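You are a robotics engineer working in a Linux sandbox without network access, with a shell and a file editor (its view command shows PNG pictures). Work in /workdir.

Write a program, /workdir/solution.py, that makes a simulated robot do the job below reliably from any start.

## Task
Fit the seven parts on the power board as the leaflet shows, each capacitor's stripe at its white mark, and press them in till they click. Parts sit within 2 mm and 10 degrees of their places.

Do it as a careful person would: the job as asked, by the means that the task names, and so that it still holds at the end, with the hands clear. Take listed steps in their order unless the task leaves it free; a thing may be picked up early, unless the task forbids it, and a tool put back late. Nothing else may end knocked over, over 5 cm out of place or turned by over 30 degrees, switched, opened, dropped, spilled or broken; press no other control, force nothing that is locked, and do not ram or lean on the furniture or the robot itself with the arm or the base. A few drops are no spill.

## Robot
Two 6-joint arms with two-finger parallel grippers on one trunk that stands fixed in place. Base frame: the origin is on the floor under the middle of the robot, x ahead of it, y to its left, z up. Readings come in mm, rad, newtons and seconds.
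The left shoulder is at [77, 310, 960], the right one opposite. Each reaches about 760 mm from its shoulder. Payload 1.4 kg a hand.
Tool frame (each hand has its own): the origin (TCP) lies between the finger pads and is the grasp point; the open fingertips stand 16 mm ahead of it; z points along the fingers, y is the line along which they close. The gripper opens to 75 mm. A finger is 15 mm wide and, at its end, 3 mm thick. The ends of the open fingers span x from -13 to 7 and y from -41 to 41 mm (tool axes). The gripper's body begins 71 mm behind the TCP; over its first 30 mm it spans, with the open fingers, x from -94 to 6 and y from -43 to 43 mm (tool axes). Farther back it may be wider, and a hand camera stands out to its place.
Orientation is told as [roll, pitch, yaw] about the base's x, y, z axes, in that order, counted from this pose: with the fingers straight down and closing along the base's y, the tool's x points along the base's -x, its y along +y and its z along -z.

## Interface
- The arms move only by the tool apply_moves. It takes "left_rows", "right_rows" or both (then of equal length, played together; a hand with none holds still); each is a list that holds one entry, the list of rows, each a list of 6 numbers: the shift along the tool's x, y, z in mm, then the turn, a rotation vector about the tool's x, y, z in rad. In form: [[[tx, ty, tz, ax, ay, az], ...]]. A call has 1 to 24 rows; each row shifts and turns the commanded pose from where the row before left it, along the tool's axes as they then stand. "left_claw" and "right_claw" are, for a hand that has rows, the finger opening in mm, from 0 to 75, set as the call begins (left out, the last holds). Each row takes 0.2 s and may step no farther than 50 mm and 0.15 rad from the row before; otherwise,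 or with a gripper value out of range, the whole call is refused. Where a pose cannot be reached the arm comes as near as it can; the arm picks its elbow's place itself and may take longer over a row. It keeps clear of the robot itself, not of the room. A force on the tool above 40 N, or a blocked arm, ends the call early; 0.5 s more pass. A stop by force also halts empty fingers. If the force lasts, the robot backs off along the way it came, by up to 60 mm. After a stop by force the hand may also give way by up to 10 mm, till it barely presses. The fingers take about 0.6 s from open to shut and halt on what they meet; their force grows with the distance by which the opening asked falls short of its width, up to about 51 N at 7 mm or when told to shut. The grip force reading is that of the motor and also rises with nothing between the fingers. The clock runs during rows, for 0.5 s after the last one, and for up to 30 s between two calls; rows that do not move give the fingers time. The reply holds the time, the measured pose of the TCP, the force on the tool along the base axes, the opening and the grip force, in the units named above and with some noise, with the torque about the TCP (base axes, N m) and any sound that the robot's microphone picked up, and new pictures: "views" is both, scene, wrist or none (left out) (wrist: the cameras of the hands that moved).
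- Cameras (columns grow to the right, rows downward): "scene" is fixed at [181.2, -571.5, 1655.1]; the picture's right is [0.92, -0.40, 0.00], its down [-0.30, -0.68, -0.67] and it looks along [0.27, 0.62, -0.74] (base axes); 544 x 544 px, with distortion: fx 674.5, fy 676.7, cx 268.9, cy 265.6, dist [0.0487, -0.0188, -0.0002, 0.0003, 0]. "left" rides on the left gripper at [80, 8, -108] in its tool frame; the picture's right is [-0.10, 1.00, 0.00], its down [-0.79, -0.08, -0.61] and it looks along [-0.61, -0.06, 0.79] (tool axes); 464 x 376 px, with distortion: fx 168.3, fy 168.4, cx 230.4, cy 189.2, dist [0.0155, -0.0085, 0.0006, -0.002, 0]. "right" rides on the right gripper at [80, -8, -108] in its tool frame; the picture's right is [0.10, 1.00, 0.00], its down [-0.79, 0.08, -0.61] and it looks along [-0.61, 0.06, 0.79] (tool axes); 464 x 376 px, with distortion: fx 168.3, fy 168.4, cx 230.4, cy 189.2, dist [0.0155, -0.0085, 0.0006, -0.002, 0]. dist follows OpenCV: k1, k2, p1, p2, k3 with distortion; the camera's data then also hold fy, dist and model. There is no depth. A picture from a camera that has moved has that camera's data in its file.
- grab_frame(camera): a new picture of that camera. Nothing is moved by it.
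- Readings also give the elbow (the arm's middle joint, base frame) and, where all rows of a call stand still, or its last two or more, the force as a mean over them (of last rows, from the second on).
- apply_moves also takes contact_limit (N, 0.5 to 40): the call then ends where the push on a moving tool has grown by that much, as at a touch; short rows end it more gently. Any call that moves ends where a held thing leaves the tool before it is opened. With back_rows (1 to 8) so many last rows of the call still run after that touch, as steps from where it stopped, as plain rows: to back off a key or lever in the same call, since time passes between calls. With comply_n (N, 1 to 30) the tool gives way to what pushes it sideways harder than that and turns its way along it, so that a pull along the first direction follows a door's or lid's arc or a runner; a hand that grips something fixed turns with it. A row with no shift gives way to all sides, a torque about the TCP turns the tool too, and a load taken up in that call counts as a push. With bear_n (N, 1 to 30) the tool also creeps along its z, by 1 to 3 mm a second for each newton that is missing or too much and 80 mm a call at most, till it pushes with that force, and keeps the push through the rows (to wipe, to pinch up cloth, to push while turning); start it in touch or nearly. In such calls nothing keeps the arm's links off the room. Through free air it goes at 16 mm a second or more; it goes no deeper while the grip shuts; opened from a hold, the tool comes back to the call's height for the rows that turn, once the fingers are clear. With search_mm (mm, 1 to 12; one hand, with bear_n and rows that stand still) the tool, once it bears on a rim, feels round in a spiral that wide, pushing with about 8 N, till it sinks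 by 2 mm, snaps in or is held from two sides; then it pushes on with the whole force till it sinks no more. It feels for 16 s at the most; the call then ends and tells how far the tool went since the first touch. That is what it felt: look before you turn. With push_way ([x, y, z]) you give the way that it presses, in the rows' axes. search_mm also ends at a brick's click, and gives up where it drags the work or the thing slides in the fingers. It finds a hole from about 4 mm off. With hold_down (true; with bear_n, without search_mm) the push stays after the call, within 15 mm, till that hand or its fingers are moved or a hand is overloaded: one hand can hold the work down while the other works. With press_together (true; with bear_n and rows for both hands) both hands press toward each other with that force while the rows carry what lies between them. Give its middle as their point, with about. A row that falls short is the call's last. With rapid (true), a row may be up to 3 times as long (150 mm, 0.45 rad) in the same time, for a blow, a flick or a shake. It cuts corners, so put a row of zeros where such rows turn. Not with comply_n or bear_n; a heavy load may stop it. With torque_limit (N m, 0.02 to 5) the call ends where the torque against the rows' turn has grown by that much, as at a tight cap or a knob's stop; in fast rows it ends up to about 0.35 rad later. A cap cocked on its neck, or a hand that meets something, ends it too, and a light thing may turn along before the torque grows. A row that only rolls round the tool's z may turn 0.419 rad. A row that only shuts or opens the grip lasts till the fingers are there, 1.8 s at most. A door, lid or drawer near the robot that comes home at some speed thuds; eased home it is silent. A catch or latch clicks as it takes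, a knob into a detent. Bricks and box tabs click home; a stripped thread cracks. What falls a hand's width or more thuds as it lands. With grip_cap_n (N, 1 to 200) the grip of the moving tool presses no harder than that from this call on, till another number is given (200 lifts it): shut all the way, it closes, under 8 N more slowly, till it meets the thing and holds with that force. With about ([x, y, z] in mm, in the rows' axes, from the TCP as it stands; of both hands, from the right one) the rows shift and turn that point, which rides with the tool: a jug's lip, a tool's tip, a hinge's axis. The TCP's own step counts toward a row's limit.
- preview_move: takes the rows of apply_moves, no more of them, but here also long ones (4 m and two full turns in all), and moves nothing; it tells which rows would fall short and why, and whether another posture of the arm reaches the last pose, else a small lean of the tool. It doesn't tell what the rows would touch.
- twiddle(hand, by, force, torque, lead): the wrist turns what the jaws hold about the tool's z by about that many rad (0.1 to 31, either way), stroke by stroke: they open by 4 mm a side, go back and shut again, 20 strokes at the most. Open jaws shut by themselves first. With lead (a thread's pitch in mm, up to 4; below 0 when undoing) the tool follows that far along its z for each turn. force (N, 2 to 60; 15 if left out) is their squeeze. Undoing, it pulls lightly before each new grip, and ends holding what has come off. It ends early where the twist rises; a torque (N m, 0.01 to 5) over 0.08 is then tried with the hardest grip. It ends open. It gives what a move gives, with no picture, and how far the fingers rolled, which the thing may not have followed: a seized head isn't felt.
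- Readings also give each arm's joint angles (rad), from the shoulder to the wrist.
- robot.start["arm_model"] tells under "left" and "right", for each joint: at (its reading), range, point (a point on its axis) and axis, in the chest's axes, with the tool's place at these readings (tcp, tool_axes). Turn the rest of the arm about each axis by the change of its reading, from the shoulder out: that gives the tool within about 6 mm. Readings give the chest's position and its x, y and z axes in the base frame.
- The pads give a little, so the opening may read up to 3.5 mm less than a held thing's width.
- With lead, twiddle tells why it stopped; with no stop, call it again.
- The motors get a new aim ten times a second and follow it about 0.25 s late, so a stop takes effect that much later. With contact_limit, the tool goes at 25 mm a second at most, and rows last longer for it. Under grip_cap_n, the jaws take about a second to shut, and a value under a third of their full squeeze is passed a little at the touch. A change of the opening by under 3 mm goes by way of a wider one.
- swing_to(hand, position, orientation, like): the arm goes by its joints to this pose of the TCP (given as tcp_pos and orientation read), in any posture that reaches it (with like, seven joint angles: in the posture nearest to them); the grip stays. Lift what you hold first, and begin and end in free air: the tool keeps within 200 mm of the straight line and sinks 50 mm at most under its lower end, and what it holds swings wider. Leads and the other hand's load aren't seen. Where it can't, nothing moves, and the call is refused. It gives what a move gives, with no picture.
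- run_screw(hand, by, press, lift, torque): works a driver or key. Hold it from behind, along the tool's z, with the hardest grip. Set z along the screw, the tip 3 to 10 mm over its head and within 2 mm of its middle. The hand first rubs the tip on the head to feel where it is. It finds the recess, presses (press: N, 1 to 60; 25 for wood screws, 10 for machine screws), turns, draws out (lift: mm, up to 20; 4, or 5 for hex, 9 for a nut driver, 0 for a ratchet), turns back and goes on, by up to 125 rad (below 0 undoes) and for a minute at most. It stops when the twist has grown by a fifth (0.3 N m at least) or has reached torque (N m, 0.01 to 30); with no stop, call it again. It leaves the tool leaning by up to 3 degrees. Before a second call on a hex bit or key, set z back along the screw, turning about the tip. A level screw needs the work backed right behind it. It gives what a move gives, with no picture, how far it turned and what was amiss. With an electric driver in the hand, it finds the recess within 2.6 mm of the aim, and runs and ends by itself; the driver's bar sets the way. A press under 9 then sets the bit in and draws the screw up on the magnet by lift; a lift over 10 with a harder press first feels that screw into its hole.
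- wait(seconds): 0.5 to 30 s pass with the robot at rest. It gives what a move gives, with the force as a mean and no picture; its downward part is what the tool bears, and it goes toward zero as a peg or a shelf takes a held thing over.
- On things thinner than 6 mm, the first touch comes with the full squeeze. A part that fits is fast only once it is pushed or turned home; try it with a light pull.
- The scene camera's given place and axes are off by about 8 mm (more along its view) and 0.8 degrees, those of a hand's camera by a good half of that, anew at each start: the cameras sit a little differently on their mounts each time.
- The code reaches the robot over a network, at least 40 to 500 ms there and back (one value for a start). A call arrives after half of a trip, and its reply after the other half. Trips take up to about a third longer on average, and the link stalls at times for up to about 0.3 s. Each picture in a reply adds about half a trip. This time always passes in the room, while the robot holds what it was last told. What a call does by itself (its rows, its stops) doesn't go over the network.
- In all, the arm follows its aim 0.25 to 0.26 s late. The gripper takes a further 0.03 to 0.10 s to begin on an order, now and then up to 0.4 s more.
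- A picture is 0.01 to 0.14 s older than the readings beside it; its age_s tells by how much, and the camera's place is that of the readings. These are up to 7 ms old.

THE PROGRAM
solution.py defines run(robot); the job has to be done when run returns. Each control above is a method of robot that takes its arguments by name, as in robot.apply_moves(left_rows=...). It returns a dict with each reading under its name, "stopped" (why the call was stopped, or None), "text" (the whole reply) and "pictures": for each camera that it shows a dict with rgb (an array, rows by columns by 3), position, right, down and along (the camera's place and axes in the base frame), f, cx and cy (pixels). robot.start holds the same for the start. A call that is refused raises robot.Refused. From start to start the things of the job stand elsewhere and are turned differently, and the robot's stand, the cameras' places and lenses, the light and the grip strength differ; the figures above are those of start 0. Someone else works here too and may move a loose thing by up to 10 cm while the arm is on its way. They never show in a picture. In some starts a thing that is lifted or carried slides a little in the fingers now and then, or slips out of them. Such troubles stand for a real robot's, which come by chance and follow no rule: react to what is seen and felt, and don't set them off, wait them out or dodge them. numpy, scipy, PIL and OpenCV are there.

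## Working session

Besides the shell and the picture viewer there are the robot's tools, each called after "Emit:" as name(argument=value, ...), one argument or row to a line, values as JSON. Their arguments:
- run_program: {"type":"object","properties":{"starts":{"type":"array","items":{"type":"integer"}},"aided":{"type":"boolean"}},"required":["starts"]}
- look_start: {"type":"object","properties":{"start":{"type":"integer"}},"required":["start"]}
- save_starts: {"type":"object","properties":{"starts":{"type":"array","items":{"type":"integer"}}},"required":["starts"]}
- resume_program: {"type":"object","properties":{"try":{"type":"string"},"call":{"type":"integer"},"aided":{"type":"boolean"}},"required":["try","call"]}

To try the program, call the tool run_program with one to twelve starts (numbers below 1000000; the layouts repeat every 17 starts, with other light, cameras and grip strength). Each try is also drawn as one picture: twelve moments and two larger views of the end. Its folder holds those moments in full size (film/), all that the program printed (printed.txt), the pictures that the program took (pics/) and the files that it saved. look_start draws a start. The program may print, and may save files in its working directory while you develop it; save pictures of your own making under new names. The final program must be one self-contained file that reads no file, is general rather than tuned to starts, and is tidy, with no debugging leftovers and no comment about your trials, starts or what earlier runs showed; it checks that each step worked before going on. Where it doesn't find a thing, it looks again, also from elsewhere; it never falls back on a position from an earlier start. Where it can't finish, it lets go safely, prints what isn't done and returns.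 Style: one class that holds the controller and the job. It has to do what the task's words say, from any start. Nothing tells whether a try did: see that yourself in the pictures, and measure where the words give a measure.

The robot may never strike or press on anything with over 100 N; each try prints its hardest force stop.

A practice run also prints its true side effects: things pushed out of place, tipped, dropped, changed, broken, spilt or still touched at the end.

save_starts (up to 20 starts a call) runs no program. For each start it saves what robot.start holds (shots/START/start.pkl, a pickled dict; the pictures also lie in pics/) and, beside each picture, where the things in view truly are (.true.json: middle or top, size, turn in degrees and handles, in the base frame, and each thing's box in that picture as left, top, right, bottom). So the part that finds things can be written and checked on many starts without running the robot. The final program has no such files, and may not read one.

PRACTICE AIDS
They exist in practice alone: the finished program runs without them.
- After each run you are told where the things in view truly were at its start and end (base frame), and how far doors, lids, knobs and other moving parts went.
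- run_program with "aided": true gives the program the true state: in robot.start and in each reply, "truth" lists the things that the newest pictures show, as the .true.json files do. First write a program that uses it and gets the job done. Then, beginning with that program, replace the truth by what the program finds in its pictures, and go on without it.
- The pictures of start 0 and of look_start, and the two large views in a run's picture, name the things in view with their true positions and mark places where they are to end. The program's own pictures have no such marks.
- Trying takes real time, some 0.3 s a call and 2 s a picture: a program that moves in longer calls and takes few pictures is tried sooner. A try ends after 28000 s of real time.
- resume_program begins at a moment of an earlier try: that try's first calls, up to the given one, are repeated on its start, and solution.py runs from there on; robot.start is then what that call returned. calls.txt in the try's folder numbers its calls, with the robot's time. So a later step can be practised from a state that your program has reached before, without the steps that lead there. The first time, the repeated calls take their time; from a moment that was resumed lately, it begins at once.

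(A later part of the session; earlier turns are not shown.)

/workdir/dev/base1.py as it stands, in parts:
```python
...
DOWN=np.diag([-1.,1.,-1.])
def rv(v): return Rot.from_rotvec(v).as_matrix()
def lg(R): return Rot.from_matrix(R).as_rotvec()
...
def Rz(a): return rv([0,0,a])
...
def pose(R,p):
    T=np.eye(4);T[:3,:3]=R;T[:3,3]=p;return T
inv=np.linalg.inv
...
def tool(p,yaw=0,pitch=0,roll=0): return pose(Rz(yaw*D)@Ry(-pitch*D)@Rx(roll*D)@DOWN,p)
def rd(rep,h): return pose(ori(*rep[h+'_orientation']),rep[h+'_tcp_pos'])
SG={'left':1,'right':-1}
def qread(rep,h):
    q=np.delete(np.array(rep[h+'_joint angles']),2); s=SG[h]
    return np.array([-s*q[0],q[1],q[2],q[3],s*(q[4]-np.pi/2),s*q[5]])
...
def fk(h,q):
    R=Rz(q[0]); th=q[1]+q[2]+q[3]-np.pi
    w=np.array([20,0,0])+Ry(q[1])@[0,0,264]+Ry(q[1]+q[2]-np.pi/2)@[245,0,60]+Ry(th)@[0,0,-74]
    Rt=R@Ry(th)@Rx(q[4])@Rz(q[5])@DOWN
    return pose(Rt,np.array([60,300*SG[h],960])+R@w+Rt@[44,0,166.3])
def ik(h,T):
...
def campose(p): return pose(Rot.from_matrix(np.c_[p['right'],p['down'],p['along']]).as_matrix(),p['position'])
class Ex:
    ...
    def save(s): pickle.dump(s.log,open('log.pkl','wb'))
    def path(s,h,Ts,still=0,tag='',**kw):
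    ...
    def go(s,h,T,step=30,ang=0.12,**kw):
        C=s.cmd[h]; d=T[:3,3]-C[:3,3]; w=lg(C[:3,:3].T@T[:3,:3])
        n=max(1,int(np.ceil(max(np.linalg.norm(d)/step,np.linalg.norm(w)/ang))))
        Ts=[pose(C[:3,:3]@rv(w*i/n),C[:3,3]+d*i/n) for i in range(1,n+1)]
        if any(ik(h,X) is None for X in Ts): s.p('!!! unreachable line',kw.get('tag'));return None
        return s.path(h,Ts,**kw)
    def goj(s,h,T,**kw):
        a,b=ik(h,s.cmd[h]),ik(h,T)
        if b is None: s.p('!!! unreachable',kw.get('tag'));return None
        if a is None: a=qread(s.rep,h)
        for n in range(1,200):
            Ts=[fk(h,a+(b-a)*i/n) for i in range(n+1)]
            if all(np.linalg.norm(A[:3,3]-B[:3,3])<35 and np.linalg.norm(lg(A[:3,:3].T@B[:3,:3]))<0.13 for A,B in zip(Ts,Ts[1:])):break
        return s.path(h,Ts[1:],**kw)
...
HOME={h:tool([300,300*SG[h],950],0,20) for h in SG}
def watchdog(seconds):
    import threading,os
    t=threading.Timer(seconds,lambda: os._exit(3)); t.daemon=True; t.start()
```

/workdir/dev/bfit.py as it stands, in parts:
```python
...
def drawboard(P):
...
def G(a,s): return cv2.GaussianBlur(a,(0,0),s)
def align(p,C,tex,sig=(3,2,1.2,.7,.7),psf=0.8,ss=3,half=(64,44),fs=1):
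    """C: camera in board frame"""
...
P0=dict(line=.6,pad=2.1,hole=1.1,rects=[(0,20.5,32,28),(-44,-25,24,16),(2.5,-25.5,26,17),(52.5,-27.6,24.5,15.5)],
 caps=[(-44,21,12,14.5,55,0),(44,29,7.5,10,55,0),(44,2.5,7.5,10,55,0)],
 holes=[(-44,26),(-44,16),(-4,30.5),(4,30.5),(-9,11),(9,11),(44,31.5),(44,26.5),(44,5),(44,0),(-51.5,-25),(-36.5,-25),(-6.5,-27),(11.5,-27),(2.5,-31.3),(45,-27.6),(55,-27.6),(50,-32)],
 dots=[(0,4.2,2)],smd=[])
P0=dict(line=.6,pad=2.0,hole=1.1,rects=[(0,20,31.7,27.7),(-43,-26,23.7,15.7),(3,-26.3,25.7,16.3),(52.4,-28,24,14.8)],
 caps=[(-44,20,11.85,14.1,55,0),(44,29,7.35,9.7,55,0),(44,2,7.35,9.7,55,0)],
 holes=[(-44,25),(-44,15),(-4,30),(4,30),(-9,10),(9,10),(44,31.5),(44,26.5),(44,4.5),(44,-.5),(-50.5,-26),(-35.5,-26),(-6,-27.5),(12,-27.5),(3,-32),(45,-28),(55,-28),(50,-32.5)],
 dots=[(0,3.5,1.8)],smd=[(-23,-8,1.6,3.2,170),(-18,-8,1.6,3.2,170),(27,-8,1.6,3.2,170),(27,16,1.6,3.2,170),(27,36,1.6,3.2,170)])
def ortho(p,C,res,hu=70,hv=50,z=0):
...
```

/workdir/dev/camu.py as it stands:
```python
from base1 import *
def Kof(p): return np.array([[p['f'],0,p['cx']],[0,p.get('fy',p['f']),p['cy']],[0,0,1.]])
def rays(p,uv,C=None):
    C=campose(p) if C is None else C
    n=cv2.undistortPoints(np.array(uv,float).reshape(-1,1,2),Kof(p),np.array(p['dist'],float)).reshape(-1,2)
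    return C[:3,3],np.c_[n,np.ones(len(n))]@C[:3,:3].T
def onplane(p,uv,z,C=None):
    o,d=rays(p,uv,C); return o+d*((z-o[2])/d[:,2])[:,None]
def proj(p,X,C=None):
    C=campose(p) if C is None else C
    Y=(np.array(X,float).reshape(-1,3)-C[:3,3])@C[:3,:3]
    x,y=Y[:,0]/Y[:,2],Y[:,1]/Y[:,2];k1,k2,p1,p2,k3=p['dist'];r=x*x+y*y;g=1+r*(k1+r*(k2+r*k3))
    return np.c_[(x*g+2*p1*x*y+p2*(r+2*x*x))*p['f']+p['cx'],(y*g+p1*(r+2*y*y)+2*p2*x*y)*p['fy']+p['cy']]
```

Emit:
run_program(
  starts=[8,25,42,59],
  aided=true,
)

```text
start 8: the program ran to its end; ended at 175 s after 54 calls; force stops 0; side effects: none; picture: runs/007_start8/film.png
truly, at the start (base frame, mm): barrel jack middle [465.0, -184.0, 779.0], turned -67.0 degrees; ring choke middle [386.0, 153.0, 786.0], turned -90.0 degrees; small capacitor middle [341.0, -245.0, 782.0], turned 113.0 degrees; small capacitor middle [370.0, -223.0, 785.0], turned 23.0 degrees; transformer middle [441.0, 153.0, 786.0], turned -90.0 degrees; heat sink middle [501.0, 143.0, 783.0], turned -117.0 degrees; large capacitor middle [416.0, -204.0, 790.0], turned -157.0 degrees; right parts block middle [398.0, -211.0, 768.0], turned -67.0 degrees; left parts block middle [441.0, 153.0, 768.0], turned -90.0 degrees
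truly, at the end (base frame, mm): barrel jack middle [465.0, -184.0, 779.0], turned -67.0 degrees; ring choke middle [386.0, 153.0, 786.0], turned -90.0 degrees; small capacitor middle [341.0, -245.0, 782.0], turned 113.0 degrees; small capacitor middle [370.0, -223.0, 785.0], turned 23.0 degrees; transformer middle [441.0, 153.0, 786.0], turned -90.0 degrees; heat sink middle [501.0, 143.0, 783.0], turned -117.0 degrees; large capacitor middle [416.0, -204.0, 790.0], turned -157.0 degrees; right parts block middle [398.0, -211.0, 768.0], turned -67.0 degrees; left parts block middle [441.0, 153.0, 768.0], turned -90.0 degrees

start 25: the program ran to its end; ended at 173 s after 54 calls; force stops 0; side effects: none; picture: runs/007_start25/film.png
truly, at the start (base frame, mm): barrel jack middle [466.0, -183.0, 779.0], turned -67.0 degrees; ring choke middle [386.0, 153.0, 786.0], turned -90.0 degrees; small capacitor middle [342.0, -244.0, 782.0], turned 113.0 degrees; small capacitor middle [370.0, -223.0, 785.0], turned 23.0 degrees; transformer middle [441.0, 153.0, 786.0], turned -90.0 degrees; heat sink middle [501.0, 143.0, 783.0], turned -117.0 degrees; large capacitor middle [417.0, -204.0, 790.0], turned -157.0 degrees; right parts block middle [398.0, -211.0, 768.0], turned -67.0 degrees; left parts block middle [441.0, 153.0, 768.0], turned -90.0 degrees
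truly, at the end (base frame, mm): barrel jack middle [466.0, -183.0, 779.0], turned -67.0 degrees; ring choke middle [386.0, 153.0, 786.0], turned -90.0 degrees; small capacitor middle [342.0, -244.0, 782.0], turned 113.0 degrees; small capacitor middle [370.0, -223.0, 785.0], turned 23.0 degrees; transformer middle [441.0, 153.0, 786.0], turned -90.0 degrees; heat sink middle [501.0, 143.0, 783.0], turned -117.0 degrees; large capacitor middle [417.0, -204.0, 790.0], turned -157.0 degrees; right parts block middle [398.0, -211.0, 768.0], turned -67.0 degrees; left parts block middle [441.0, 153.0, 768.0], turned -90.0 degrees

start 42: the program ran to its end; ended at 162 s after 54 calls; force stops 0; side effects: none; picture: runs/007_start42/film.png
truly, at the start (base frame, mm): barrel jack middle [465.0, -184.0, 779.0], turned -67.0 degrees; ring choke middle [386.0, 153.0, 786.0], turned -90.0 degrees; small capacitor middle [341.0, -245.0, 782.0], turned 113.0 degrees; small capacitor middle [370.0, -223.0, 785.0], turned 23.0 degrees; transformer middle [441.0, 153.0, 786.0], turned -90.0 degrees; heat sink middle [501.0, 143.0, 783.0], turned -117.0 degrees; large capacitor middle [416.0, -204.0, 790.0], turned -157.0 degrees; right parts block middle [398.0, -211.0, 768.0], turned -67.0 degrees; left parts block middle [441.0, 153.0, 768.0], turned -90.0 degrees
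truly, at the end (base frame, mm): barrel jack middle [465.0, -184.0, 779.0], turned -67.0 degrees; ring choke middle [386.0, 153.0, 786.0], turned -90.0 degrees; small capacitor middle [341.0, -245.0, 782.0], turned 113.0 degrees; small capacitor middle [370.0, -223.0, 785.0], turned 23.0 degrees; transformer middle [441.0, 153.0, 786.0], turned -90.0 degrees; heat sink middle [501.0, 143.0, 783.0], turned -117.0 degrees; large capacitor middle [416.0, -204.0, 790.0], turned -157.0 degrees; right parts block middle [398.0, -211.0, 768.0], turned -67.0 degrees; left parts block middle [441.0, 153.0, 768.0], turned -90.0 degrees

start 59: the program ran to its end; ended at 185 s after 54 calls; force stops 0; side effects: none; picture: runs/007_start59/film.png
truly, at the start (base frame, mm): barrel jack middle [466.0, -183.0, 779.0], turned -67.0 degrees; ring choke middle [386.0, 153.0, 786.0], turned -90.0 degrees; small capacitor middle [342.0, -244.0, 782.0], turned 113.0 degrees; small capacitor middle [370.0, -223.0, 785.0], turned 23.0 degrees; transformer middle [441.0, 153.0, 786.0], turned -90.0 degrees; heat sink middle [501.0, 143.0, 783.0], turned -117.0 degrees; large capacitor middle [417.0, -204.0, 790.0], turned -157.0 degrees; left parts block middle [441.0, 153.0, 768.0], turned -90.0 degrees; right parts block middle [398.0, -211.0, 768.0], turned -67.0 degrees
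truly, at the end (base frame, mm): barrel jack middle [466.0, -183.0, 779.0], turned -67.0 degrees; ring choke middle [386.0, 153.0, 786.0], turned -90.0 degrees; small capacitor middle [342.0, -244.0, 782.0], turned 113.0 degrees; small capacitor middle [370.0, -223.0, 785.0], turned 23.0 degrees; transformer middle [441.0, 153.0, 786.0], turned -90.0 degrees; heat sink middle [501.0, 143.0, 783.0], turned -117.0 degrees; large capacitor middle [417.0, -204.0, 790.0], turned -157.0 degrees; right parts block middle [398.0, -211.0, 768.0], turned -67.0 degrees; left parts block middle [441.0, 153.0, 768.0], turned -90.0 degrees
```

```bash
cd /workdir; ls -l --time-style=full-iso runs/007*/log.pkl runs/007*/solution.py | cut -c30-
```

```text
1930 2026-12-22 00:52:43.595682697 +0000 runs/007_start25/log.pkl
6315 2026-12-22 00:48:06.781541682 +0000 runs/007_start25/solution.py
2044 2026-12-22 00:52:36.191682442 +0000 runs/007_start42/log.pkl
6315 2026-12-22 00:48:07.752415593 +0000 runs/007_start42/solution.py
8996 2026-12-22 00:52:54.703683080 +0000 runs/007_start59/log.pkl
6315 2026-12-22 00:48:07.363473323 +0000 runs/007_start59/solution.py
2075 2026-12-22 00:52:50.923682950 +0000 runs/007_start8/log.pkl
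6315 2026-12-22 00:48:06.913068051 +0000 runs/007_start8/solution.py
```

```bash
cd /workdir; cat > dev/t8.py <<'E'
import sys; sys.path.insert(0,'dev')
from bfit import *
tex=G(drawboard(P0),1.0)
t0=cv2.resize(tex,(140,100),interpolation=cv2.INTER_AREA)[6:-6,6:-6];t0=G(t0,1.2)-G(t0,4)
def coarse(p,C0):
    best=(-1,)
    for dz in (-10,0,10):
      for a in (-6,-3,0,3,6):
        C=pose(Rz(a*D),[0,0,dz])@C0
        o,_=ortho(p,C,1,100,80);o=o[:,:,2].astype(np.float32);o=G(o,1.2)-G(o,4)
        s=cv2.matchTemplate(np.clip(o,-8,20),t0,cv2.TM_CCOEFF_NORMED);iy,ix=np.unravel_index(s.argmax(),s.shape)
        C[:2,3]-=[ix-36,36-iy]
        if s.max()>best[0]:best=(s.max(),C)
    return best[1]
out={}
for st in (8,25,42,59):
    L=pickle.load(open(f'runs/007_start{st}/log.pkl','rb'));out[st]=[]
    for r in L:
        if r['tag']!='board':continue
        for h,p in r['pictures'].items():
            C0=inv(pose(Rz(-90*D),[431,0,791.6]))@campose(p)
            try: C,q=align(p,coarse(p,C0),tex,sig=(5,3,2,1.2,.7),half=(64,38))
            except Exception as e: C,q=C0,0
            out[st].append((h,rd(r,h),qread(r,h),campose(p),C,q,ik(h,r['cmd'][h]),r[h+'_grip_width']))
    print(st,np.array([o[5] for o in out[st]]))
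pickle.dump(out,open('dev/cal7.pkl','wb'))
E
time timeout 300 python3 dev/t8.py
cat > dev/t9.py <<'E'
import sys; sys.path.insert(0,'dev')
from camu import *
from scipy.optimize import least_squares
out=pickle.load(open('dev/cal7.pkl','rb'))
for st in (25,):
  for h in ('right',):
    for o in out[st]:
        if o[0]==h and o[5]>.75:
            B=o[3]@inv(o[4]); X=inv(o[1])@o[3]
            print(o[2],B[:3,3],np.degrees(lg(B[:3,:3]@Rz(90*D))),1000*(o[2]-o[6]))
E
python3 dev/t9.py
```

```text
8 [0.95 0.95 0.95 0.94 0.92 0.93 0.94 0.94 0.94 0.94 0.91 0.94 0.94 0.94 0.93 0.93 0.9  0.95 0.91 0.91 0.91 0.92 0.92 0.95 0.94 0.94 0.95 0.94 0.95 0.95 0.94 0.93 0.94 0.95 0.94 0.95 0.93 0.94 0.93
 0.95 0.94 0.96 0.94 0.94 0.94 0.96 0.96 0.96]
25 [0.95 0.96 0.96 0.94 0.94 0.94 0.94 0.94 0.94 0.94 0.93 0.94 0.95 0.94 0.93 0.93 0.93 0.95 0.93 0.94 0.94 0.93 0.94 0.96 0.93 0.93 0.93 0.95 0.95 0.93 0.95 0.94 0.95 0.93 0.93 0.95 0.93 0.93 0.93
 0.95 0.94 0.94 0.91 0.9  0.91 0.96 0.93 0.92]
42 [0.96 0.96 0.95 0.93 0.95 0.91 0.95 0.96 0.96 0.95 0.93 0.96 0.95 0.94 0.94 0.94 0.93 0.95 0.94 0.95 0.94 0.95 0.94 0.96 0.92 0.9  0.91 0.94 0.94 0.85 0.94 0.93 0.94 0.93 0.89 0.94 0.91 0.92 0.9
 0.94 0.94 0.91 0.83 0.81 0.86 0.93 0.93 0.88]
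59 [0.94 0.95 0.95 0.92 0.94 0.93 0.93 0.93 0.93 0.94 0.93 0.93 0.92 0.93 0.92 0.93 0.92 0.94 0.93 0.93 0.93 0.93 0.94 0.94 0.92 0.92 0.91 0.94 0.94 0.92 0.92 0.92 0.92 0.93 0.92 0.95 0.92 0.92 0.92
 0.94 0.93 0.95 0.88 0.89 0.88 0.95 0.95 0.92]
[ 0.48  0.79  1.23  0.91  0.21 -0.73] [421.31   9.69 798.37] [ 2.18 -0.64 -2.48] [ -2.07 -13.94   9.55  -4.48 -11.05   5.36]
[ 0.48  0.81  1.22  0.91  0.23 -0.72] [423.11   6.62 798.61] [ 2.06 -0.8  -2.89] [ 4.93 13.06 -4.45  2.52  8.95  9.36]
[ 0.47  0.8   1.23  0.9   0.21 -0.74] [421.35   9.66 799.13] [ 2.17 -0.66 -2.41] [ -5.07   4.06   7.55  -9.48  -9.05 -10.64]
[0.58 0.72 1.33 1.15 0.49 1.59] [437.34  -2.07 793.18] [ 0.47 -0.63 -2.23] [-5.31 16.2  -5.54 -2.57 -5.92 -1.98]
[ 0.74  0.66  1.43  0.59 -0.41 -0.97] [419.93  16.68 794.97] [ 4.26 -1.56 -2.26] [-5.43 17.84 -6.68  7.41 11.93 11.05]
[0.67 0.6  1.54 0.59 0.21 0.38] [427.38  -1.83 796.36] [ 2.41 -0.29 -2.76] [ 3.48 14.36 -2.32 -4.45 -4.42 -6.59]
[ 0.8   0.7   1.37  0.87 -0.72 -1.34] [422.29  18.94 793.18] [ 4.41 -2.28 -1.89] [ -6.55 -15.47  13.67 -11.    13.94  11.48]
[ 0.81  0.73  1.35  0.88 -0.72 -1.34] [423.83  15.97 793.64] [ 4.39 -2.31 -2.3 ] [ 1.45 12.53 -7.33  4.   11.94 12.48]
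[ 0.8   0.71  1.36  0.88 -0.74 -1.36] [422.38  19.11 793.24] [ 4.47 -2.29 -1.78] [-6.55 -6.47  4.67 -1.   -7.06 -6.52]
[ 0.87  0.69  1.4   0.56 -0.47  0.24] [422.24   6.5  797.48] [ 4.03 -1.26 -2.51] [-6.1  11.02  3.65 -0.06 -1.63 -5.45]
[0.61 0.58 1.48 0.5  0.22 0.56] [429.3    0.54 797.37] [ 2.44 -0.13 -2.49] [ 2.7  16.64 -6.07  6.93 -1.72 -4.06]
[0.7  0.81 1.13 0.83 0.03 0.93] [431.27   3.22 797.94] [ 2.26 -0.7  -2.62] [ -6.63 -16.38  13.14  -7.91  10.    -7.42]
[ 0.78  0.56  1.63  0.58 -0.7  -0.71] [422.02  12.96 797.36] [ 4.4  -1.84 -2.11] [-5.83 13.5  -3.31  6.01 10.28 10.12]
[ 0.79  0.56  1.64  0.58 -0.7  -0.71] [423.56  10.42 797.21] [ 4.36 -1.8  -2.51] [ 6.17 11.5   3.69 -0.99 12.28 10.12]
[ 0.78  0.54  1.64  0.57 -0.71 -0.73] [421.99  13.75 796.78] [ 4.36 -1.81 -1.96] [-7.83 -7.5   8.69 -4.99 -3.72 -5.88]
[0.63 0.6  1.49 0.77 0.44 1.19] [435.76  -2.66 795.03] [ 1.44 -0.28 -2.6 ] [  2.65 -19.73  21.19 -10.63  -4.39  -7.82]
[ 0.62  0.41  1.9  -0.02  0.25 -0.35] [420.15   5.15 795.82] [ 3.33  0.31 -1.84] [ 1.62 16.92 -9.61 10.41 10.32  3.02]
[ 0.65  0.71  1.32  0.82 -0.23 -0.79] [421.44  12.4  796.74] [ 3.2  -1.48 -2.62] [ -7.97 -14.66  11.15  -8.22   9.81   8.89]
[ 0.52  0.56  1.67  0.25  0.39 -0.03] [423.54   1.27 795.78] [ 2.54  0.02 -1.99] [  4.31  15.8   -6.84   7.4   -7.55 -10.09]
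[ 0.52  0.56  1.68  0.24  0.41 -0.02] [423.59   0.8  795.51] [ 2.44  0.12 -2.11] [ 4.31 17.8  -4.84  3.4  13.45  5.91]
[ 0.51  0.54  1.7   0.24  0.39 -0.03] [421.61   3.9  796.07] [ 2.56  0.05 -1.65] [-4.69 -6.2  14.16 -1.6  -4.55 -7.09]
[ 0.7   0.61  1.46  0.51 -0.22 -0.72] [418.8   14.57 794.96] [ 3.89 -0.97 -2.25] [ -6.97 -18.57  21.58 -14.48   9.44   8.81]
[ 0.56  0.46  1.77  0.59 -0.22 -1.33] [427.45  13.56 801.4 ] [ 3.37 -1.72 -2.8 ] [  3.55  18.36 -14.41  -1.24  -0.25  10.06]
[ 0.75  0.62  1.57  0.5  -0.42  0.07] [423.52   5.24 798.37] [ 3.56 -1.21 -2.53] [ -5.61 -20.5   26.15  -1.34  10.75  -9.35]
real	1m51.909s
user	1m55.593s
sys	0m2.424s
```

```bash
cd /workdir; cat > dev/t10.py <<'E'
import sys; sys.path.insert(0,'dev')
from camu import *
from scipy.optimize import least_squares
out=pickle.load(open('dev/cal7.pkl','rb'))
def rx(a):c,s=np.cos(a),np.sin(a);return np.array([[1,0,0],[0,c,-s],[0,s,c]])
def ry(a):c,s=np.cos(a),np.sin(a);return np.array([[c,0,s],[0,1,0],[-s,0,c]])
def rz(a):c,s=np.cos(a),np.sin(a);return np.array([[c,-s,0],[s,c,0],[0,0,1]])
def chain(h,q):
    R=rz(q[0]);th=q[1]+q[2]+q[3]-np.pi;b=np.array([60,300*SG[h],960.])
    s=b+R@[20,0,0];e=s+R@ry(q[1])@[0,0,264];w5=e+R@ry(q[1]+q[2]-np.pi/2)@[245,0,60];w=w5+R@ry(th)@[0,0,-74]
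    Rt=R@ry(th)@rx(q[4])@rz(q[5])@DOWN
    return [b,s,e,w5,w,w],[R[:,2],R[:,1],R[:,1],R[:,1],(R@ry(th))[:,0],-Rt[:,2]],pose(Rt,w+Rt@[44,0,166.3])
def torque(h,q):
    P,A,T=chain(h,q)
    M=[(1,1.4,(P[1]+P[2])/2),(2,1.0,(P[2]+P[3])/2),(3,.45,P[3]*.3+P[4]*.7),(4,.35,P[4]+T[:3,2]*10),(5,.55,P[4]+T[:3,:3]@[8,0,75])]
    return np.array([sum(np.cross(c-P[j],[0,0,-9.81e-3*m])@A[j] for k,m,c in M if k>=j) for j in range(6)])
def fit(st,terms,show=False):
    V=[o for o in out[st]];pre=[]
    for h,M,q,Cr,C,s,qc,w in V:
        q=ik(h,M) if ik(h,M) is not None else q
        pre.append((h,q,torque(h,q),np.sign(qc-q),inv(M)@Cr,C))
    X={h:pose(Rot.from_matrix([p[4][:3,:3] for p in pre if p[0]==h]).mean().as_matrix(),np.mean([p[4][:3,3] for p in pre if p[0]==h],0)) for h in SG}
    sig=np.r_[[.03]*6,[8]*3,[.01]*3,[.01]*6,[.01]*6,[.01]*6,[3]*3,[.01]*3]
    on=np.r_[[1]*12,[terms[0]]*6,[terms[1]]*6,[terms[2]]*6,[terms[3]]*6]
    def res(x,raw=False):
        B=pose(rz(-np.pi/2+x[2]*.01),[431+x[0],x[1],791.6]);r=[]
        for h,q,tau,sg,_,C in pre:
            a=x[3:39] if h=='left' else x[39:];a=a*sig*on
            T=chain(h,q+a[:6]+a[12:18]*tau+a[18:24]*sg+a[24:30]*np.tanh(tau/.1))[2]
            b=np.array([60,300*SG[h],960.]);Rb=cv2.Rodrigues(a[33:36])[0];T=pose(Rb,b-Rb@b+a[30:33])@T
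            E=T@X[h]@pose(cv2.Rodrigues(a[9:12])[0],a[6:9])@inv(C)
            r.append(np.r_[E[:3,3]-B[:3,3],cv2.Rodrigues(E[:3,:3]@B[:3,:3].T)[0].ravel()/D])
        r=np.array(r)
        return r if raw else np.r_[(r/[.4,.4,.4,.15,.15,.15]).ravel(),x[3:],x[:3]*.01]
    x=np.zeros(75)
    for it in range(3):
        r=res(x);J=np.array([(res(x+1e-3*e)-r)/1e-3 for e in np.eye(75)]).T;x=x-np.linalg.lstsq(J,r,rcond=None)[0]
    r=res(x,True);print(st,terms,'rms',np.sqrt((r**2).mean(0)),'board',x[:3])
    if show:
        for h,a in (('L',x[3:39]),('R',x[39:])):
            a=a*sig*on;print('  ',h,'off',a[:6]/D,'cam',a[6:9],a[9:12]/D,'\n      comp',a[12:18]/D,'dirplay',a[18:24]/D,'gravplay',a[24:30]/D,'base',a[30:33],a[33:]/D)
for t in [(0,0,0,0),(1,0,0,0),(1,1,0,0),(1,1,1,0),(1,1,1,1)]: fit(25,t)
for st in out: fit(st,(1,1,1,0),True)
E
time timeout 200 python3 dev/t10.py
```

```text
25 (0, 0, 0, 0) rms [0.9  1.08 0.6  0.15 0.16 0.21] board [-6.77 -7.41 -2.01]
25 (1, 0, 0, 0) rms [0.87 1.01 0.57 0.15 0.13 0.21] board [-5.07 -5.84 -1.75]
25 (1, 1, 0, 0) rms [0.23 0.29 0.5  0.13 0.12 0.13] board [-5.21 -6.82 -1.85]
25 (1, 1, 1, 0) rms [0.2  0.24 0.5  0.12 0.12 0.13] board [-5.48 -6.99 -1.85]
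25 (1, 1, 1, 1) rms [0.17 0.18 0.18 0.08 0.1  0.06] board [-5.23 -6.46 -1.65]
8 (1, 1, 1, 0) rms [0.36 0.31 0.5  0.14 0.11 0.13] board [-5.4  -7.18 -2.07]
   L off [-1.11 -0.23  0.83 -0.56  0.6   0.54] cam [-2.69  1.5   0.25] [-0.27  0.42  0.29] 
      comp [-0.    0.03 -0.16  0.08  0.05  0.  ] dirplay [-0.15 -0.07 -0.03 -0.02 -0.04 -0.07] gravplay [ 0.   -0.03  0.09  0.19 -0.06  0.04] base [-0. -0. -0.] [0. 0. 0.]
   R off [-0.98  0.28 -0.36  2.09 -0.37  2.66] cam [ 5.14 -0.19 -9.27] [-0.2   0.28 -0.23] 
      comp [ 0.    0.    0.11  0.09 -0.68 -0.01] dirplay [-0.19 -0.06 -0.02  0.   -0.04 -0.06] gravplay [ 0.    0.03 -0.04  0.14  0.2  -0.08] base [0. 0. 0.] [0. 0. 0.]
25 (1, 1, 1, 0) rms [0.2  0.24 0.5  0.12 0.12 0.13] board [-5.48 -6.99 -1.85]
   L off [-1.12 -0.12  0.75 -0.55  0.56  0.41] cam [-1.21  1.47 -3.37] [0.17 0.15 0.08] 
      comp [-0.    0.01 -0.12  0.12 -0.03  0.01] dirplay [-0.15 -0.04 -0.   -0.   -0.02 -0.04] gravplay [ 0.   -0.01  0.08  0.14  0.01  0.07] base [-0. -0.  0.] [ 0. -0. -0.]
   R off [-0.97  0.3  -0.42  2.08 -0.4   2.73] cam [3.14 4.5  8.14] [-0.58 -0.03 -0.45] 
      comp [ 0.    0.    0.13  0.16 -0.42  0.01] dirplay [-0.18 -0.04 -0.02 -0.03 -0.02 -0.05] gravplay [ 0.    0.03 -0.05  0.13  0.14  0.05] base [0. 0. 0.] [0. 0. 0.]
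42 (1, 1, 1, 0) rms [0.26 0.2  0.55 0.13 0.13 0.14] board [-5.42 -7.29 -1.95]
   L off [-1.15 -0.32  0.81 -0.54  0.61  0.52] cam [1.15 1.7  5.9 ] [-0.1   0.46  0.27] 
      comp [ 0.    0.04 -0.16  0.26  0.38 -0.02] dirplay [-0.16 -0.06  0.    0.01 -0.03 -0.05] gravplay [ 0.   -0.04  0.09  0.15 -0.07 -0.16] base [-0. -0.  0.] [-0. -0. -0.]
   R off [-0.98  0.1  -0.33  1.99 -0.4   2.35] cam [-3.32 -0.58  3.31] [-0.28  0.34 -0.02] 
      comp [ 0.    0.02  0.13  0.09 -0.52 -0.  ] dirplay [-0.18 -0.06 -0.03 -0.01 -0.04 -0.06] gravplay [ 0.    0.01 -0.04  0.16  0.15  0.  ] base [0. 0. 0.] [0. 0. 0.]
59 (1, 1, 1, 0) rms [0.23 0.26 0.53 0.13 0.12 0.13] board [-5.77 -7.72 -1.98]
   L off [-1.22 -0.11  0.93 -0.58  0.59  0.46] cam [-0.73  0.64 -1.29] [-0.13  0.55  0.37] 
      comp [-0.    0.02 -0.18  0.19  0.2  -0.01] dirplay [-0.16 -0.04 -0.02  0.   -0.02 -0.05] gravplay [ 0.   -0.01  0.1   0.13 -0.06 -0.11] base [-0.  0. -0.] [-0.  0. -0.]
   R off [-1.01  0.13 -0.26  1.97 -0.41  2.63] cam [ 1.55  0.45 -3.26] [-0.54  0.05 -0.35] 
      comp [-0.    0.01  0.14  0.06 -0.57  0.02] dirplay [-0.18 -0.05  0.    0.02 -0.02 -0.04] gravplay [ 0.    0.01 -0.03  0.18  0.16  0.18] base [0. 0. 0.] [0. 0. 0.]
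real	0m37.722s
user	0m39.410s
sys	0m0.338s
```

```bash
cd /workdir; sed -i '/^for t in/d; /^for st in out/d' dev/t10.py; cat >> dev/t10.py <<'E'
for st in (8,25): fit(st,(1,1,0,1),True)
fit(25,(0,1,0,1))
E
timeout 200 python3 dev/t10.py
```

```text
8 (1, 1, 0, 1) rms [0.35 0.31 0.22 0.1  0.11 0.07] board [-5.1  -7.05 -1.96]
   L off [-0.86  0.08 -0.4  -0.48  0.12  0.58] cam [-2.45  1.1   0.64] [-0.33  0.4   0.27] 
      comp [-0.    0.03  0.11  0.37  0.21  0.06] dirplay [-0.14 -0.04 -0.   -0.   -0.05 -0.05] gravplay [-0.  0.  0.  0.  0.  0.] base [-0.51 -0.5   0.71] [ 0.26 -0.56 -0.1 ]
   R off [-0.9   0.09 -0.43  2.59  0.23  2.5 ] cam [ 4.5  -0.33 -8.94] [-0.18  0.3  -0.18] 
      comp [-0.    0.04  0.08  0.3   0.66 -0.02] dirplay [-0.18 -0.04  0.    0.02 -0.06 -0.05] gravplay [ 0.  0. -0.  0. -0.  0.] base [ 0.52  0.51 -2.46] [-0.38 -0.79 -0.1 ]
25 (1, 1, 0, 1) rms [0.2  0.24 0.18 0.09 0.11 0.07] board [-5.1  -6.37 -1.66]
   L off [-0.88  0.15 -0.2  -0.48  0.09  0.48] cam [-0.96  1.13 -3.06] [0.13 0.16 0.07] 
      comp [-0.    0.02  0.07  0.28  0.28  0.03] dirplay [-0.15 -0.05 -0.03 -0.03 -0.02 -0.03] gravplay [ 0.  0. -0.  0.  0.  0.] base [-0.49  0.08  0.67] [ 0.29 -0.52 -0.1 ]
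   R off [-0.8   0.27 -0.63  2.42  0.2   2.54] cam [2.53 4.17 8.57] [-0.57 -0.03 -0.42] 
      comp [-0.    0.02  0.11  0.36  0.47  0.01] dirplay [-0.17 -0.05 -0.02 -0.01 -0.04 -0.05] gravplay [ 0.  0.  0. -0. -0.  0.] base [ 0.49 -0.08 -0.87] [-0.52 -0.56 -0.09]
25 (0, 1, 0, 1) rms [0.27 0.28 0.23 0.1  0.12 0.09] board [-5.91 -7.12 -1.81]
```

```bash
cd /workdir
cat > dev/p3.py <<'E'
import os
def qfine(rep,h):
    q=ik(h,rd(rep,h)); return qread(rep,h) if q is None else q
def run(robot):
    watchdog(420)
    st=int(os.getcwd().split('start')[-1]); e=Ex(robot); h='right'; g=np.random.default_rng(st)
    for k in SG: e.goj(k,HOME[k],tag='home')
    DB=np.array([.006,.014,.009,.007,.008,.008])
    rec=[]
    if st in (16,84):
        e.goj(h,tool([430,-100,880],30,15),still=2)
        q0=qfine(e.rep,h)
        for i in range(110):
            q=qfine(e.rep,h); on=g.random(6)<.5
            s=np.where(g.random(6)<.5+np.clip((q0-q)*15,-.5,.5),1,-1)*on
            a=g.uniform(.8,3,6)*DB*s
            if st==16: Q=[q,q+a,q]
            else: Q=[q,q+a,q+a,q]
            e.path(h,[fk(h,x) for x in Q],tag='pulse'); rec.append((q,a,qfine(e.rep,h)))
    if st==33:
        e.goj(h,tool([430,-100,880],30,15),still=2)
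        q0=qfine(e.rep,h)
        for i in range(64):
            q=qfine(e.rep,h); t=q0+g.uniform(-.012,.012,6); m=i%4
            amp=[np.linspace(2.5,.8,8),np.linspace(3.5,1,10),np.linspace(2,1,10),np.repeat(np.linspace(2,.8,5),2)][m]
            sg=(-1.)**np.arange(len(amp)) if m<3 else (-1.)**(np.arange(10)//2)
            e.path(h,[fk(h,t+DB*a*s) for a,s in zip(amp,sg)]+[fk(h,t)],tag='dither'); rec.append((m,q,t,qfine(e.rep,h)))
    if st==50:
        for pitch in (5,30):
            e.goj(h,tool([400,-60,830],30,pitch),still=2,claw=0)
            for z in list(range(795,725,-7))+[732,760,790,830]:
                e.go(h,tool([400,-60,z],30,pitch),still=2,tag='press',step=10)
                e.p('    dq',1000*(ik(h,e.cmd[h])-qfine(e.rep,h)),'M',e.rep['right_moment'])
            e.go(h,tool([400,-60,790],30,pitch),still=2,tag='pre')
            w=(e.cmd[h][:3,:3].T@[0,0,-1.]).tolist()
            e.path(h,[],still=8,bear_n=8,push_way=w,tag='bear8')
            e.path(h,[],still=8,bear_n=20,push_way=w,tag='bear20')
            e.path(h,[],still=3,tag='after')
            e.go(h,tool([400,-60,830],30,pitch),still=2,tag='up')
            t=time.time()
            T=tool([400,-60,830],30,pitch); o=Rot.from_matrix(T[:3,:3]@DOWN).as_euler('xyz')
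            e.rep=robot.swing_to(hand=h,position=T[:3,3].tolist(),orientation=o.tolist()); e.cmd[h]=T
            e.path(h,[],still=2,tag='swung')
            e.go(h,tool([400,-60,750],30,pitch),step=10,contact_limit=4,tag='contact')
            e.go(h,tool([400,-60,800],30,pitch),still=2,tag='up50')
            e.rep=robot.swing_to(hand=h,position=T[:3,3].tolist(),orientation=o.tolist()); e.cmd[h]=T
    if st==67:
        for ra,rb in ((0,0),(-45,-45)):
          for gap in (120,70,50,40,32,24,16,120):
            for k in SG:
                T=tool([380,SG[k]*gap/2,930],-SG[k]*70,80)@pose(Rz((ra if k=='left' else rb)*D),[0,0,0])
                if ra==0 and gap<40: T[2,3]+=SG[k]*9
                (e.goj if gap==120 else e.go)(k,T,still=1,claw=30 if ra else 14,tag=f'gap{gap}',views='both' if gap in(24,) and k=='right' else None)
    pickle.dump(rec,open('rec.pkl','wb')); e.save()
E
cat dev/base1.py dev/p3.py > solution.py; cat > dev/fake.py <<'E'
import sys,os,pickle; sys.path.insert(0,'/workdir')
import solution
from base1 import *
class Fake:
    class Refused(Exception): pass
    def __init__(s,st):
        s.start=pickle.load(open(f'/workdir/shots/{st%17}/start.pkl','rb'));s.T={h:rd(s.start,h) for h in SG};s.n=0
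    def rep(s):
        r=dict(s.start);s.n+=1
        for h in SG:
            r[h+'_tcp_pos']=s.T[h][:3,3].tolist();r[h+'_orientation']=Rot.from_matrix(s.T[h][:3,:3]@DOWN).as_euler('xyz').tolist()
        return r
    def apply_moves(s,**k):
        for h in SG:
            for w in k.get(h+'_rows',[[]])[0]:
                assert np.linalg.norm(w[:3])<=50 and np.linalg.norm(w[3:])<=.15
                s.T[h]=s.T[h]@pose(rv(w[3:]),w[:3])
        return s.rep()
    def swing_to(s,**k): return s.rep()
    def grab_frame(s,**k): return s.rep()
    def wait(s,**k): return s.rep()
for st in map(int,sys.argv[1:]):
    os.makedirs(f'/tmp/f/start{st}',exist_ok=True);os.chdir(f'/tmp/f/start{st}');f=Fake(st);solution.run(f);print(st,f.n,'calls',open('out.txt').read().count('!!!'),'unreachable')
E
timeout 100 python3 dev/fake.py 16 33 50 67 84
```

```text
16 113 calls 0 unreachableTraceback (most recent call last):
  File "/workdir/dev/fake.py", line 23, in <module>
    os.makedirs(f'/tmp/f/start{st}',exist_ok=True);os.chdir(f'/tmp/f/start{st}');f=Fake(st);solution.run(f);print(st,f.n,'calls',open('out.txt').read().count('!!!'),'unreachable')
                                                                                            ~~~~~~~~~~~~^^^
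  File "/workdir/solution.py", line 113, in run
    e.path(h,[fk(h,t+DB*a*s) for a,s in zip(amp,sg)]+[fk(h,t)],tag='dither'); rec.append((m,q,t,qfine(e.rep,h)))
    ~~~~~~^^^^^^^^^^^^^^^^^^^^^^^^^^^^^^^^^^^^^^^^^^^^^^^^^^^^^^^^^^^^^^^^^^
  File "/workdir/solution.py", line 57, in path
    s.rep=s.r.apply_moves(**k)
          ~~~~~~~~~~~~~~~^^^^^
  File "/workdir/dev/fake.py", line 16, in apply_moves
    assert np.linalg.norm(w[:3])<=50 and np.linalg.norm(w[3:])<=.15
           ^^^^^^^^^^^^^^^^^^^^^^^^^^^^^^^^^^^^^^^^^^^^^^^^^^^^^^^^
AssertionError
```

```bash
cd /workdir; sed -i "s/tag='dither')/tag='dither',rapid=True)/" dev/p3.py; sed -i 's/assert np.linalg.norm(w\[:3\])<=50 and np.linalg.norm(w\[3:\])<=.15/m=3 if k.get("rapid") else 1; assert np.linalg.norm(w[:3])<=50*m and np.linalg.norm(w[3:])<=.15*m/' dev/fake.py; cat dev/base1.py dev/p3.py > solution.py; timeout 100 python3 dev/fake.py 33 50 67 84; grep '!!!' /tmp/f/*/out.txt
```

```text
33 67 calls 0 unreachable
50 52 calls 0 unreachable
67 34 calls 0 unreachable
84 113 calls 0 unreachable
```

Emit:
run_program(
  starts=[16,33,50,67,84],
  aided=true,
)

```text
start 16: the program ran to its end; ended at 162 s after 113 calls; force stops 0; side effects: none; picture: runs/008_start16/film.png
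truly, at the start (base frame, mm): barrel jack middle [494.0, -244.0, 779.0], turned -76.0 degrees; ring choke middle [507.0, 200.0, 786.0], turned -84.0 degrees; small capacitor middle [351.0, -279.0, 785.0], turned -76.0 degrees; small capacitor middle [394.0, -268.0, 785.0], turned 14.0 degrees; transformer middle [562.0, 205.0, 786.0], turned -84.0 degrees; heat sink middle [621.0, 211.0, 788.0], turned -84.0 degrees; large capacitor middle [443.0, -256.0, 790.0], turned -166.0 degrees; right parts block middle [423.0, -261.0, 768.0], turned -76.0 degrees; left parts block middle [562.0, 205.0, 768.0], turned -84.0 degrees
truly, at the end (base frame, mm): barrel jack middle [494.0, -244.0, 779.0], turned -76.0 degrees; ring choke middle [507.0, 200.0, 786.0], turned -84.0 degrees; small capacitor middle [351.0, -279.0, 785.0], turned -76.0 degrees; small capacitor middle [394.0, -268.0, 785.0], turned 14.0 degrees; transformer middle [562.0, 205.0, 786.0], turned -84.0 degrees; heat sink middle [621.0, 211.0, 788.0], turned -84.0 degrees; large capacitor middle [443.0, -256.0, 790.0], turned -166.0 degrees; right parts block middle [423.0, -261.0, 768.0], turned -76.0 degrees; left parts block middle [562.0, 205.0, 768.0], turned -84.0 degrees; power board leaflet middle [793.0, -14.0, 893.0], turned -89.0 degrees

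start 33: the program ran to its end; ended at 180 s after 67 calls; force stops 0; side effects: none; picture: runs/008_start33/film.png
truly, at the start (base frame, mm): barrel jack middle [494.0, -244.0, 779.0], turned -76.0 degrees; ring choke middle [507.0, 200.0, 786.0], turned -84.0 degrees; small capacitor middle [351.0, -279.0, 785.0], turned -76.0 degrees; small capacitor middle [394.0, -268.0, 785.0], turned 14.0 degrees; transformer middle [562.0, 205.0, 786.0], turned -84.0 degrees; heat sink middle [621.0, 211.0, 788.0], turned -84.0 degrees; large capacitor middle [443.0, -256.0, 790.0], turned -166.0 degrees; right parts block middle [423.0, -261.0, 768.0], turned -76.0 degrees; left parts block middle [562.0, 205.0, 768.0], turned -84.0 degrees
truly, at the end (base frame, mm): barrel jack middle [494.0, -244.0, 779.0], turned -76.0 degrees; ring choke middle [507.0, 200.0, 786.0], turned -84.0 degrees; small capacitor middle [351.0, -279.0, 785.0], turned -76.0 degrees; small capacitor middle [394.0, -268.0, 785.0], turned 14.0 degrees; transformer middle [562.0, 205.0, 786.0], turned -84.0 degrees; heat sink middle [621.0, 211.0, 788.0], turned -84.0 degrees; large capacitor middle [443.0, -256.0, 790.0], turned -166.0 degrees; right parts block middle [423.0, -261.0, 768.0], turned -76.0 degrees; left parts block middle [562.0, 205.0, 768.0], turned -84.0 degrees; power board leaflet middle [793.0, -14.0, 893.0], turned -89.0 degrees

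start 50: the program ran to its end; ended at 86 s after 52 calls; force stops 0; side effects: none; picture: runs/008_start50/film.png
truly, at the start (base frame, mm): barrel jack middle [494.0, -244.0, 779.0], turned -76.0 degrees; ring choke middle [507.0, 200.0, 786.0], turned -84.0 degrees; small capacitor middle [351.0, -279.0, 785.0], turned -76.0 degrees; small capacitor middle [394.0, -268.0, 785.0], turned 14.0 degrees; transformer middle [562.0, 205.0, 786.0], turned -84.0 degrees; heat sink middle [621.0, 211.0, 788.0], turned -84.0 degrees; large capacitor middle [443.0, -256.0, 790.0], turned -166.0 degrees; right parts block middle [423.0, -261.0, 768.0], turned -76.0 degrees; left parts block middle [562.0, 205.0, 768.0], turned -84.0 degrees
truly, at the end (base frame, mm): barrel jack middle [494.0, -244.0, 779.0], turned -76.0 degrees; ring choke middle [507.0, 200.0, 786.0], turned -84.0 degrees; small capacitor middle [351.0, -279.0, 785.0], turned -76.0 degrees; small capacitor middle [394.0, -268.0, 785.0], turned 14.0 degrees; transformer middle [562.0, 205.0, 786.0], turned -84.0 degrees; heat sink middle [621.0, 211.0, 788.0], turned -84.0 degrees; large capacitor middle [443.0, -256.0, 790.0], turned -166.0 degrees; right parts block middle [423.0, -261.0, 768.0], turned -76.0 degrees; left parts block middle [562.0, 205.0, 768.0], turned -84.0 degrees; power board leaflet middle [793.0, -14.0, 893.0], turned -89.0 degrees

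start 67: the program ran to its end; ended at 42 s after 34 calls; force stops 0; side effects: none; picture: runs/008_start67/film.png
truly, at the start (base frame, mm): barrel jack middle [494.0, -243.0, 779.0], turned -76.0 degrees; ring choke middle [507.0, 200.0, 786.0], turned -84.0 degrees; small capacitor middle [351.0, -279.0, 785.0], turned -76.0 degrees; small capacitor middle [394.0, -268.0, 785.0], turned 14.0 degrees; transformer middle [562.0, 205.0, 786.0], turned -84.0 degrees; heat sink middle [621.0, 211.0, 788.0], turned -84.0 degrees; large capacitor middle [443.0, -256.0, 790.0], turned -166.0 degrees; right parts block middle [423.0, -261.0, 768.0], turned -76.0 degrees; left parts block middle [562.0, 205.0, 768.0], turned -84.0 degrees
truly, at the end (base frame, mm): barrel jack middle [494.0, -243.0, 779.0], turned -76.0 degrees; ring choke middle [507.0, 200.0, 786.0], turned -84.0 degrees; transformer middle [562.0, 205.0, 786.0], turned -84.0 degrees; heat sink middle [621.0, 211.0, 788.0], turned -84.0 degrees; large capacitor middle [443.0, -256.0, 790.0], turned -166.0 degrees; right parts block middle [423.0, -261.0, 768.0], turned -76.0 degrees; left parts block middle [562.0, 205.0, 768.0], turned -84.0 degrees; power board leaflet middle [793.0, -14.0, 893.0], turned -89.0 degrees

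start 84: the program ran to its end; ended at 180 s after 113 calls; force stops 0; side effects: none; picture: runs/008_start84/film.png
truly, at the start (base frame, mm): barrel jack middle [494.0, -244.0, 779.0], turned -76.0 degrees; ring choke middle [507.0, 200.0, 786.0], turned -84.0 degrees; small capacitor middle [351.0, -279.0, 785.0], turned -76.0 degrees; small capacitor middle [394.0, -268.0, 785.0], turned 14.0 degrees; transformer middle [562.0, 205.0, 786.0], turned -84.0 degrees; heat sink middle [621.0, 211.0, 788.0], turned -84.0 degrees; large capacitor middle [443.0, -256.0, 790.0], turned -166.0 degrees; right parts block middle [423.0, -261.0, 768.0], turned -76.0 degrees; left parts block middle [562.0, 205.0, 768.0], turned -84.0 degrees
truly, at the end (base frame, mm): barrel jack middle [494.0, -244.0, 779.0], turned -76.0 degrees; ring choke middle [507.0, 200.0, 786.0], turned -84.0 degrees; small capacitor middle [351.0, -279.0, 785.0], turned -76.0 degrees; small capacitor middle [394.0, -268.0, 785.0], turned 14.0 degrees; transformer middle [562.0, 205.0, 786.0], turned -84.0 degrees; heat sink middle [621.0, 211.0, 788.0], turned -84.0 degrees; large capacitor middle [443.0, -256.0, 790.0], turned -166.0 degrees; right parts block middle [423.0, -261.0, 768.0], turned -76.0 degrees; left parts block middle [562.0, 205.0, 768.0], turned -84.0 degrees; power board leaflet middle [793.0, -14.0, 893.0], turned -89.0 degrees
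```

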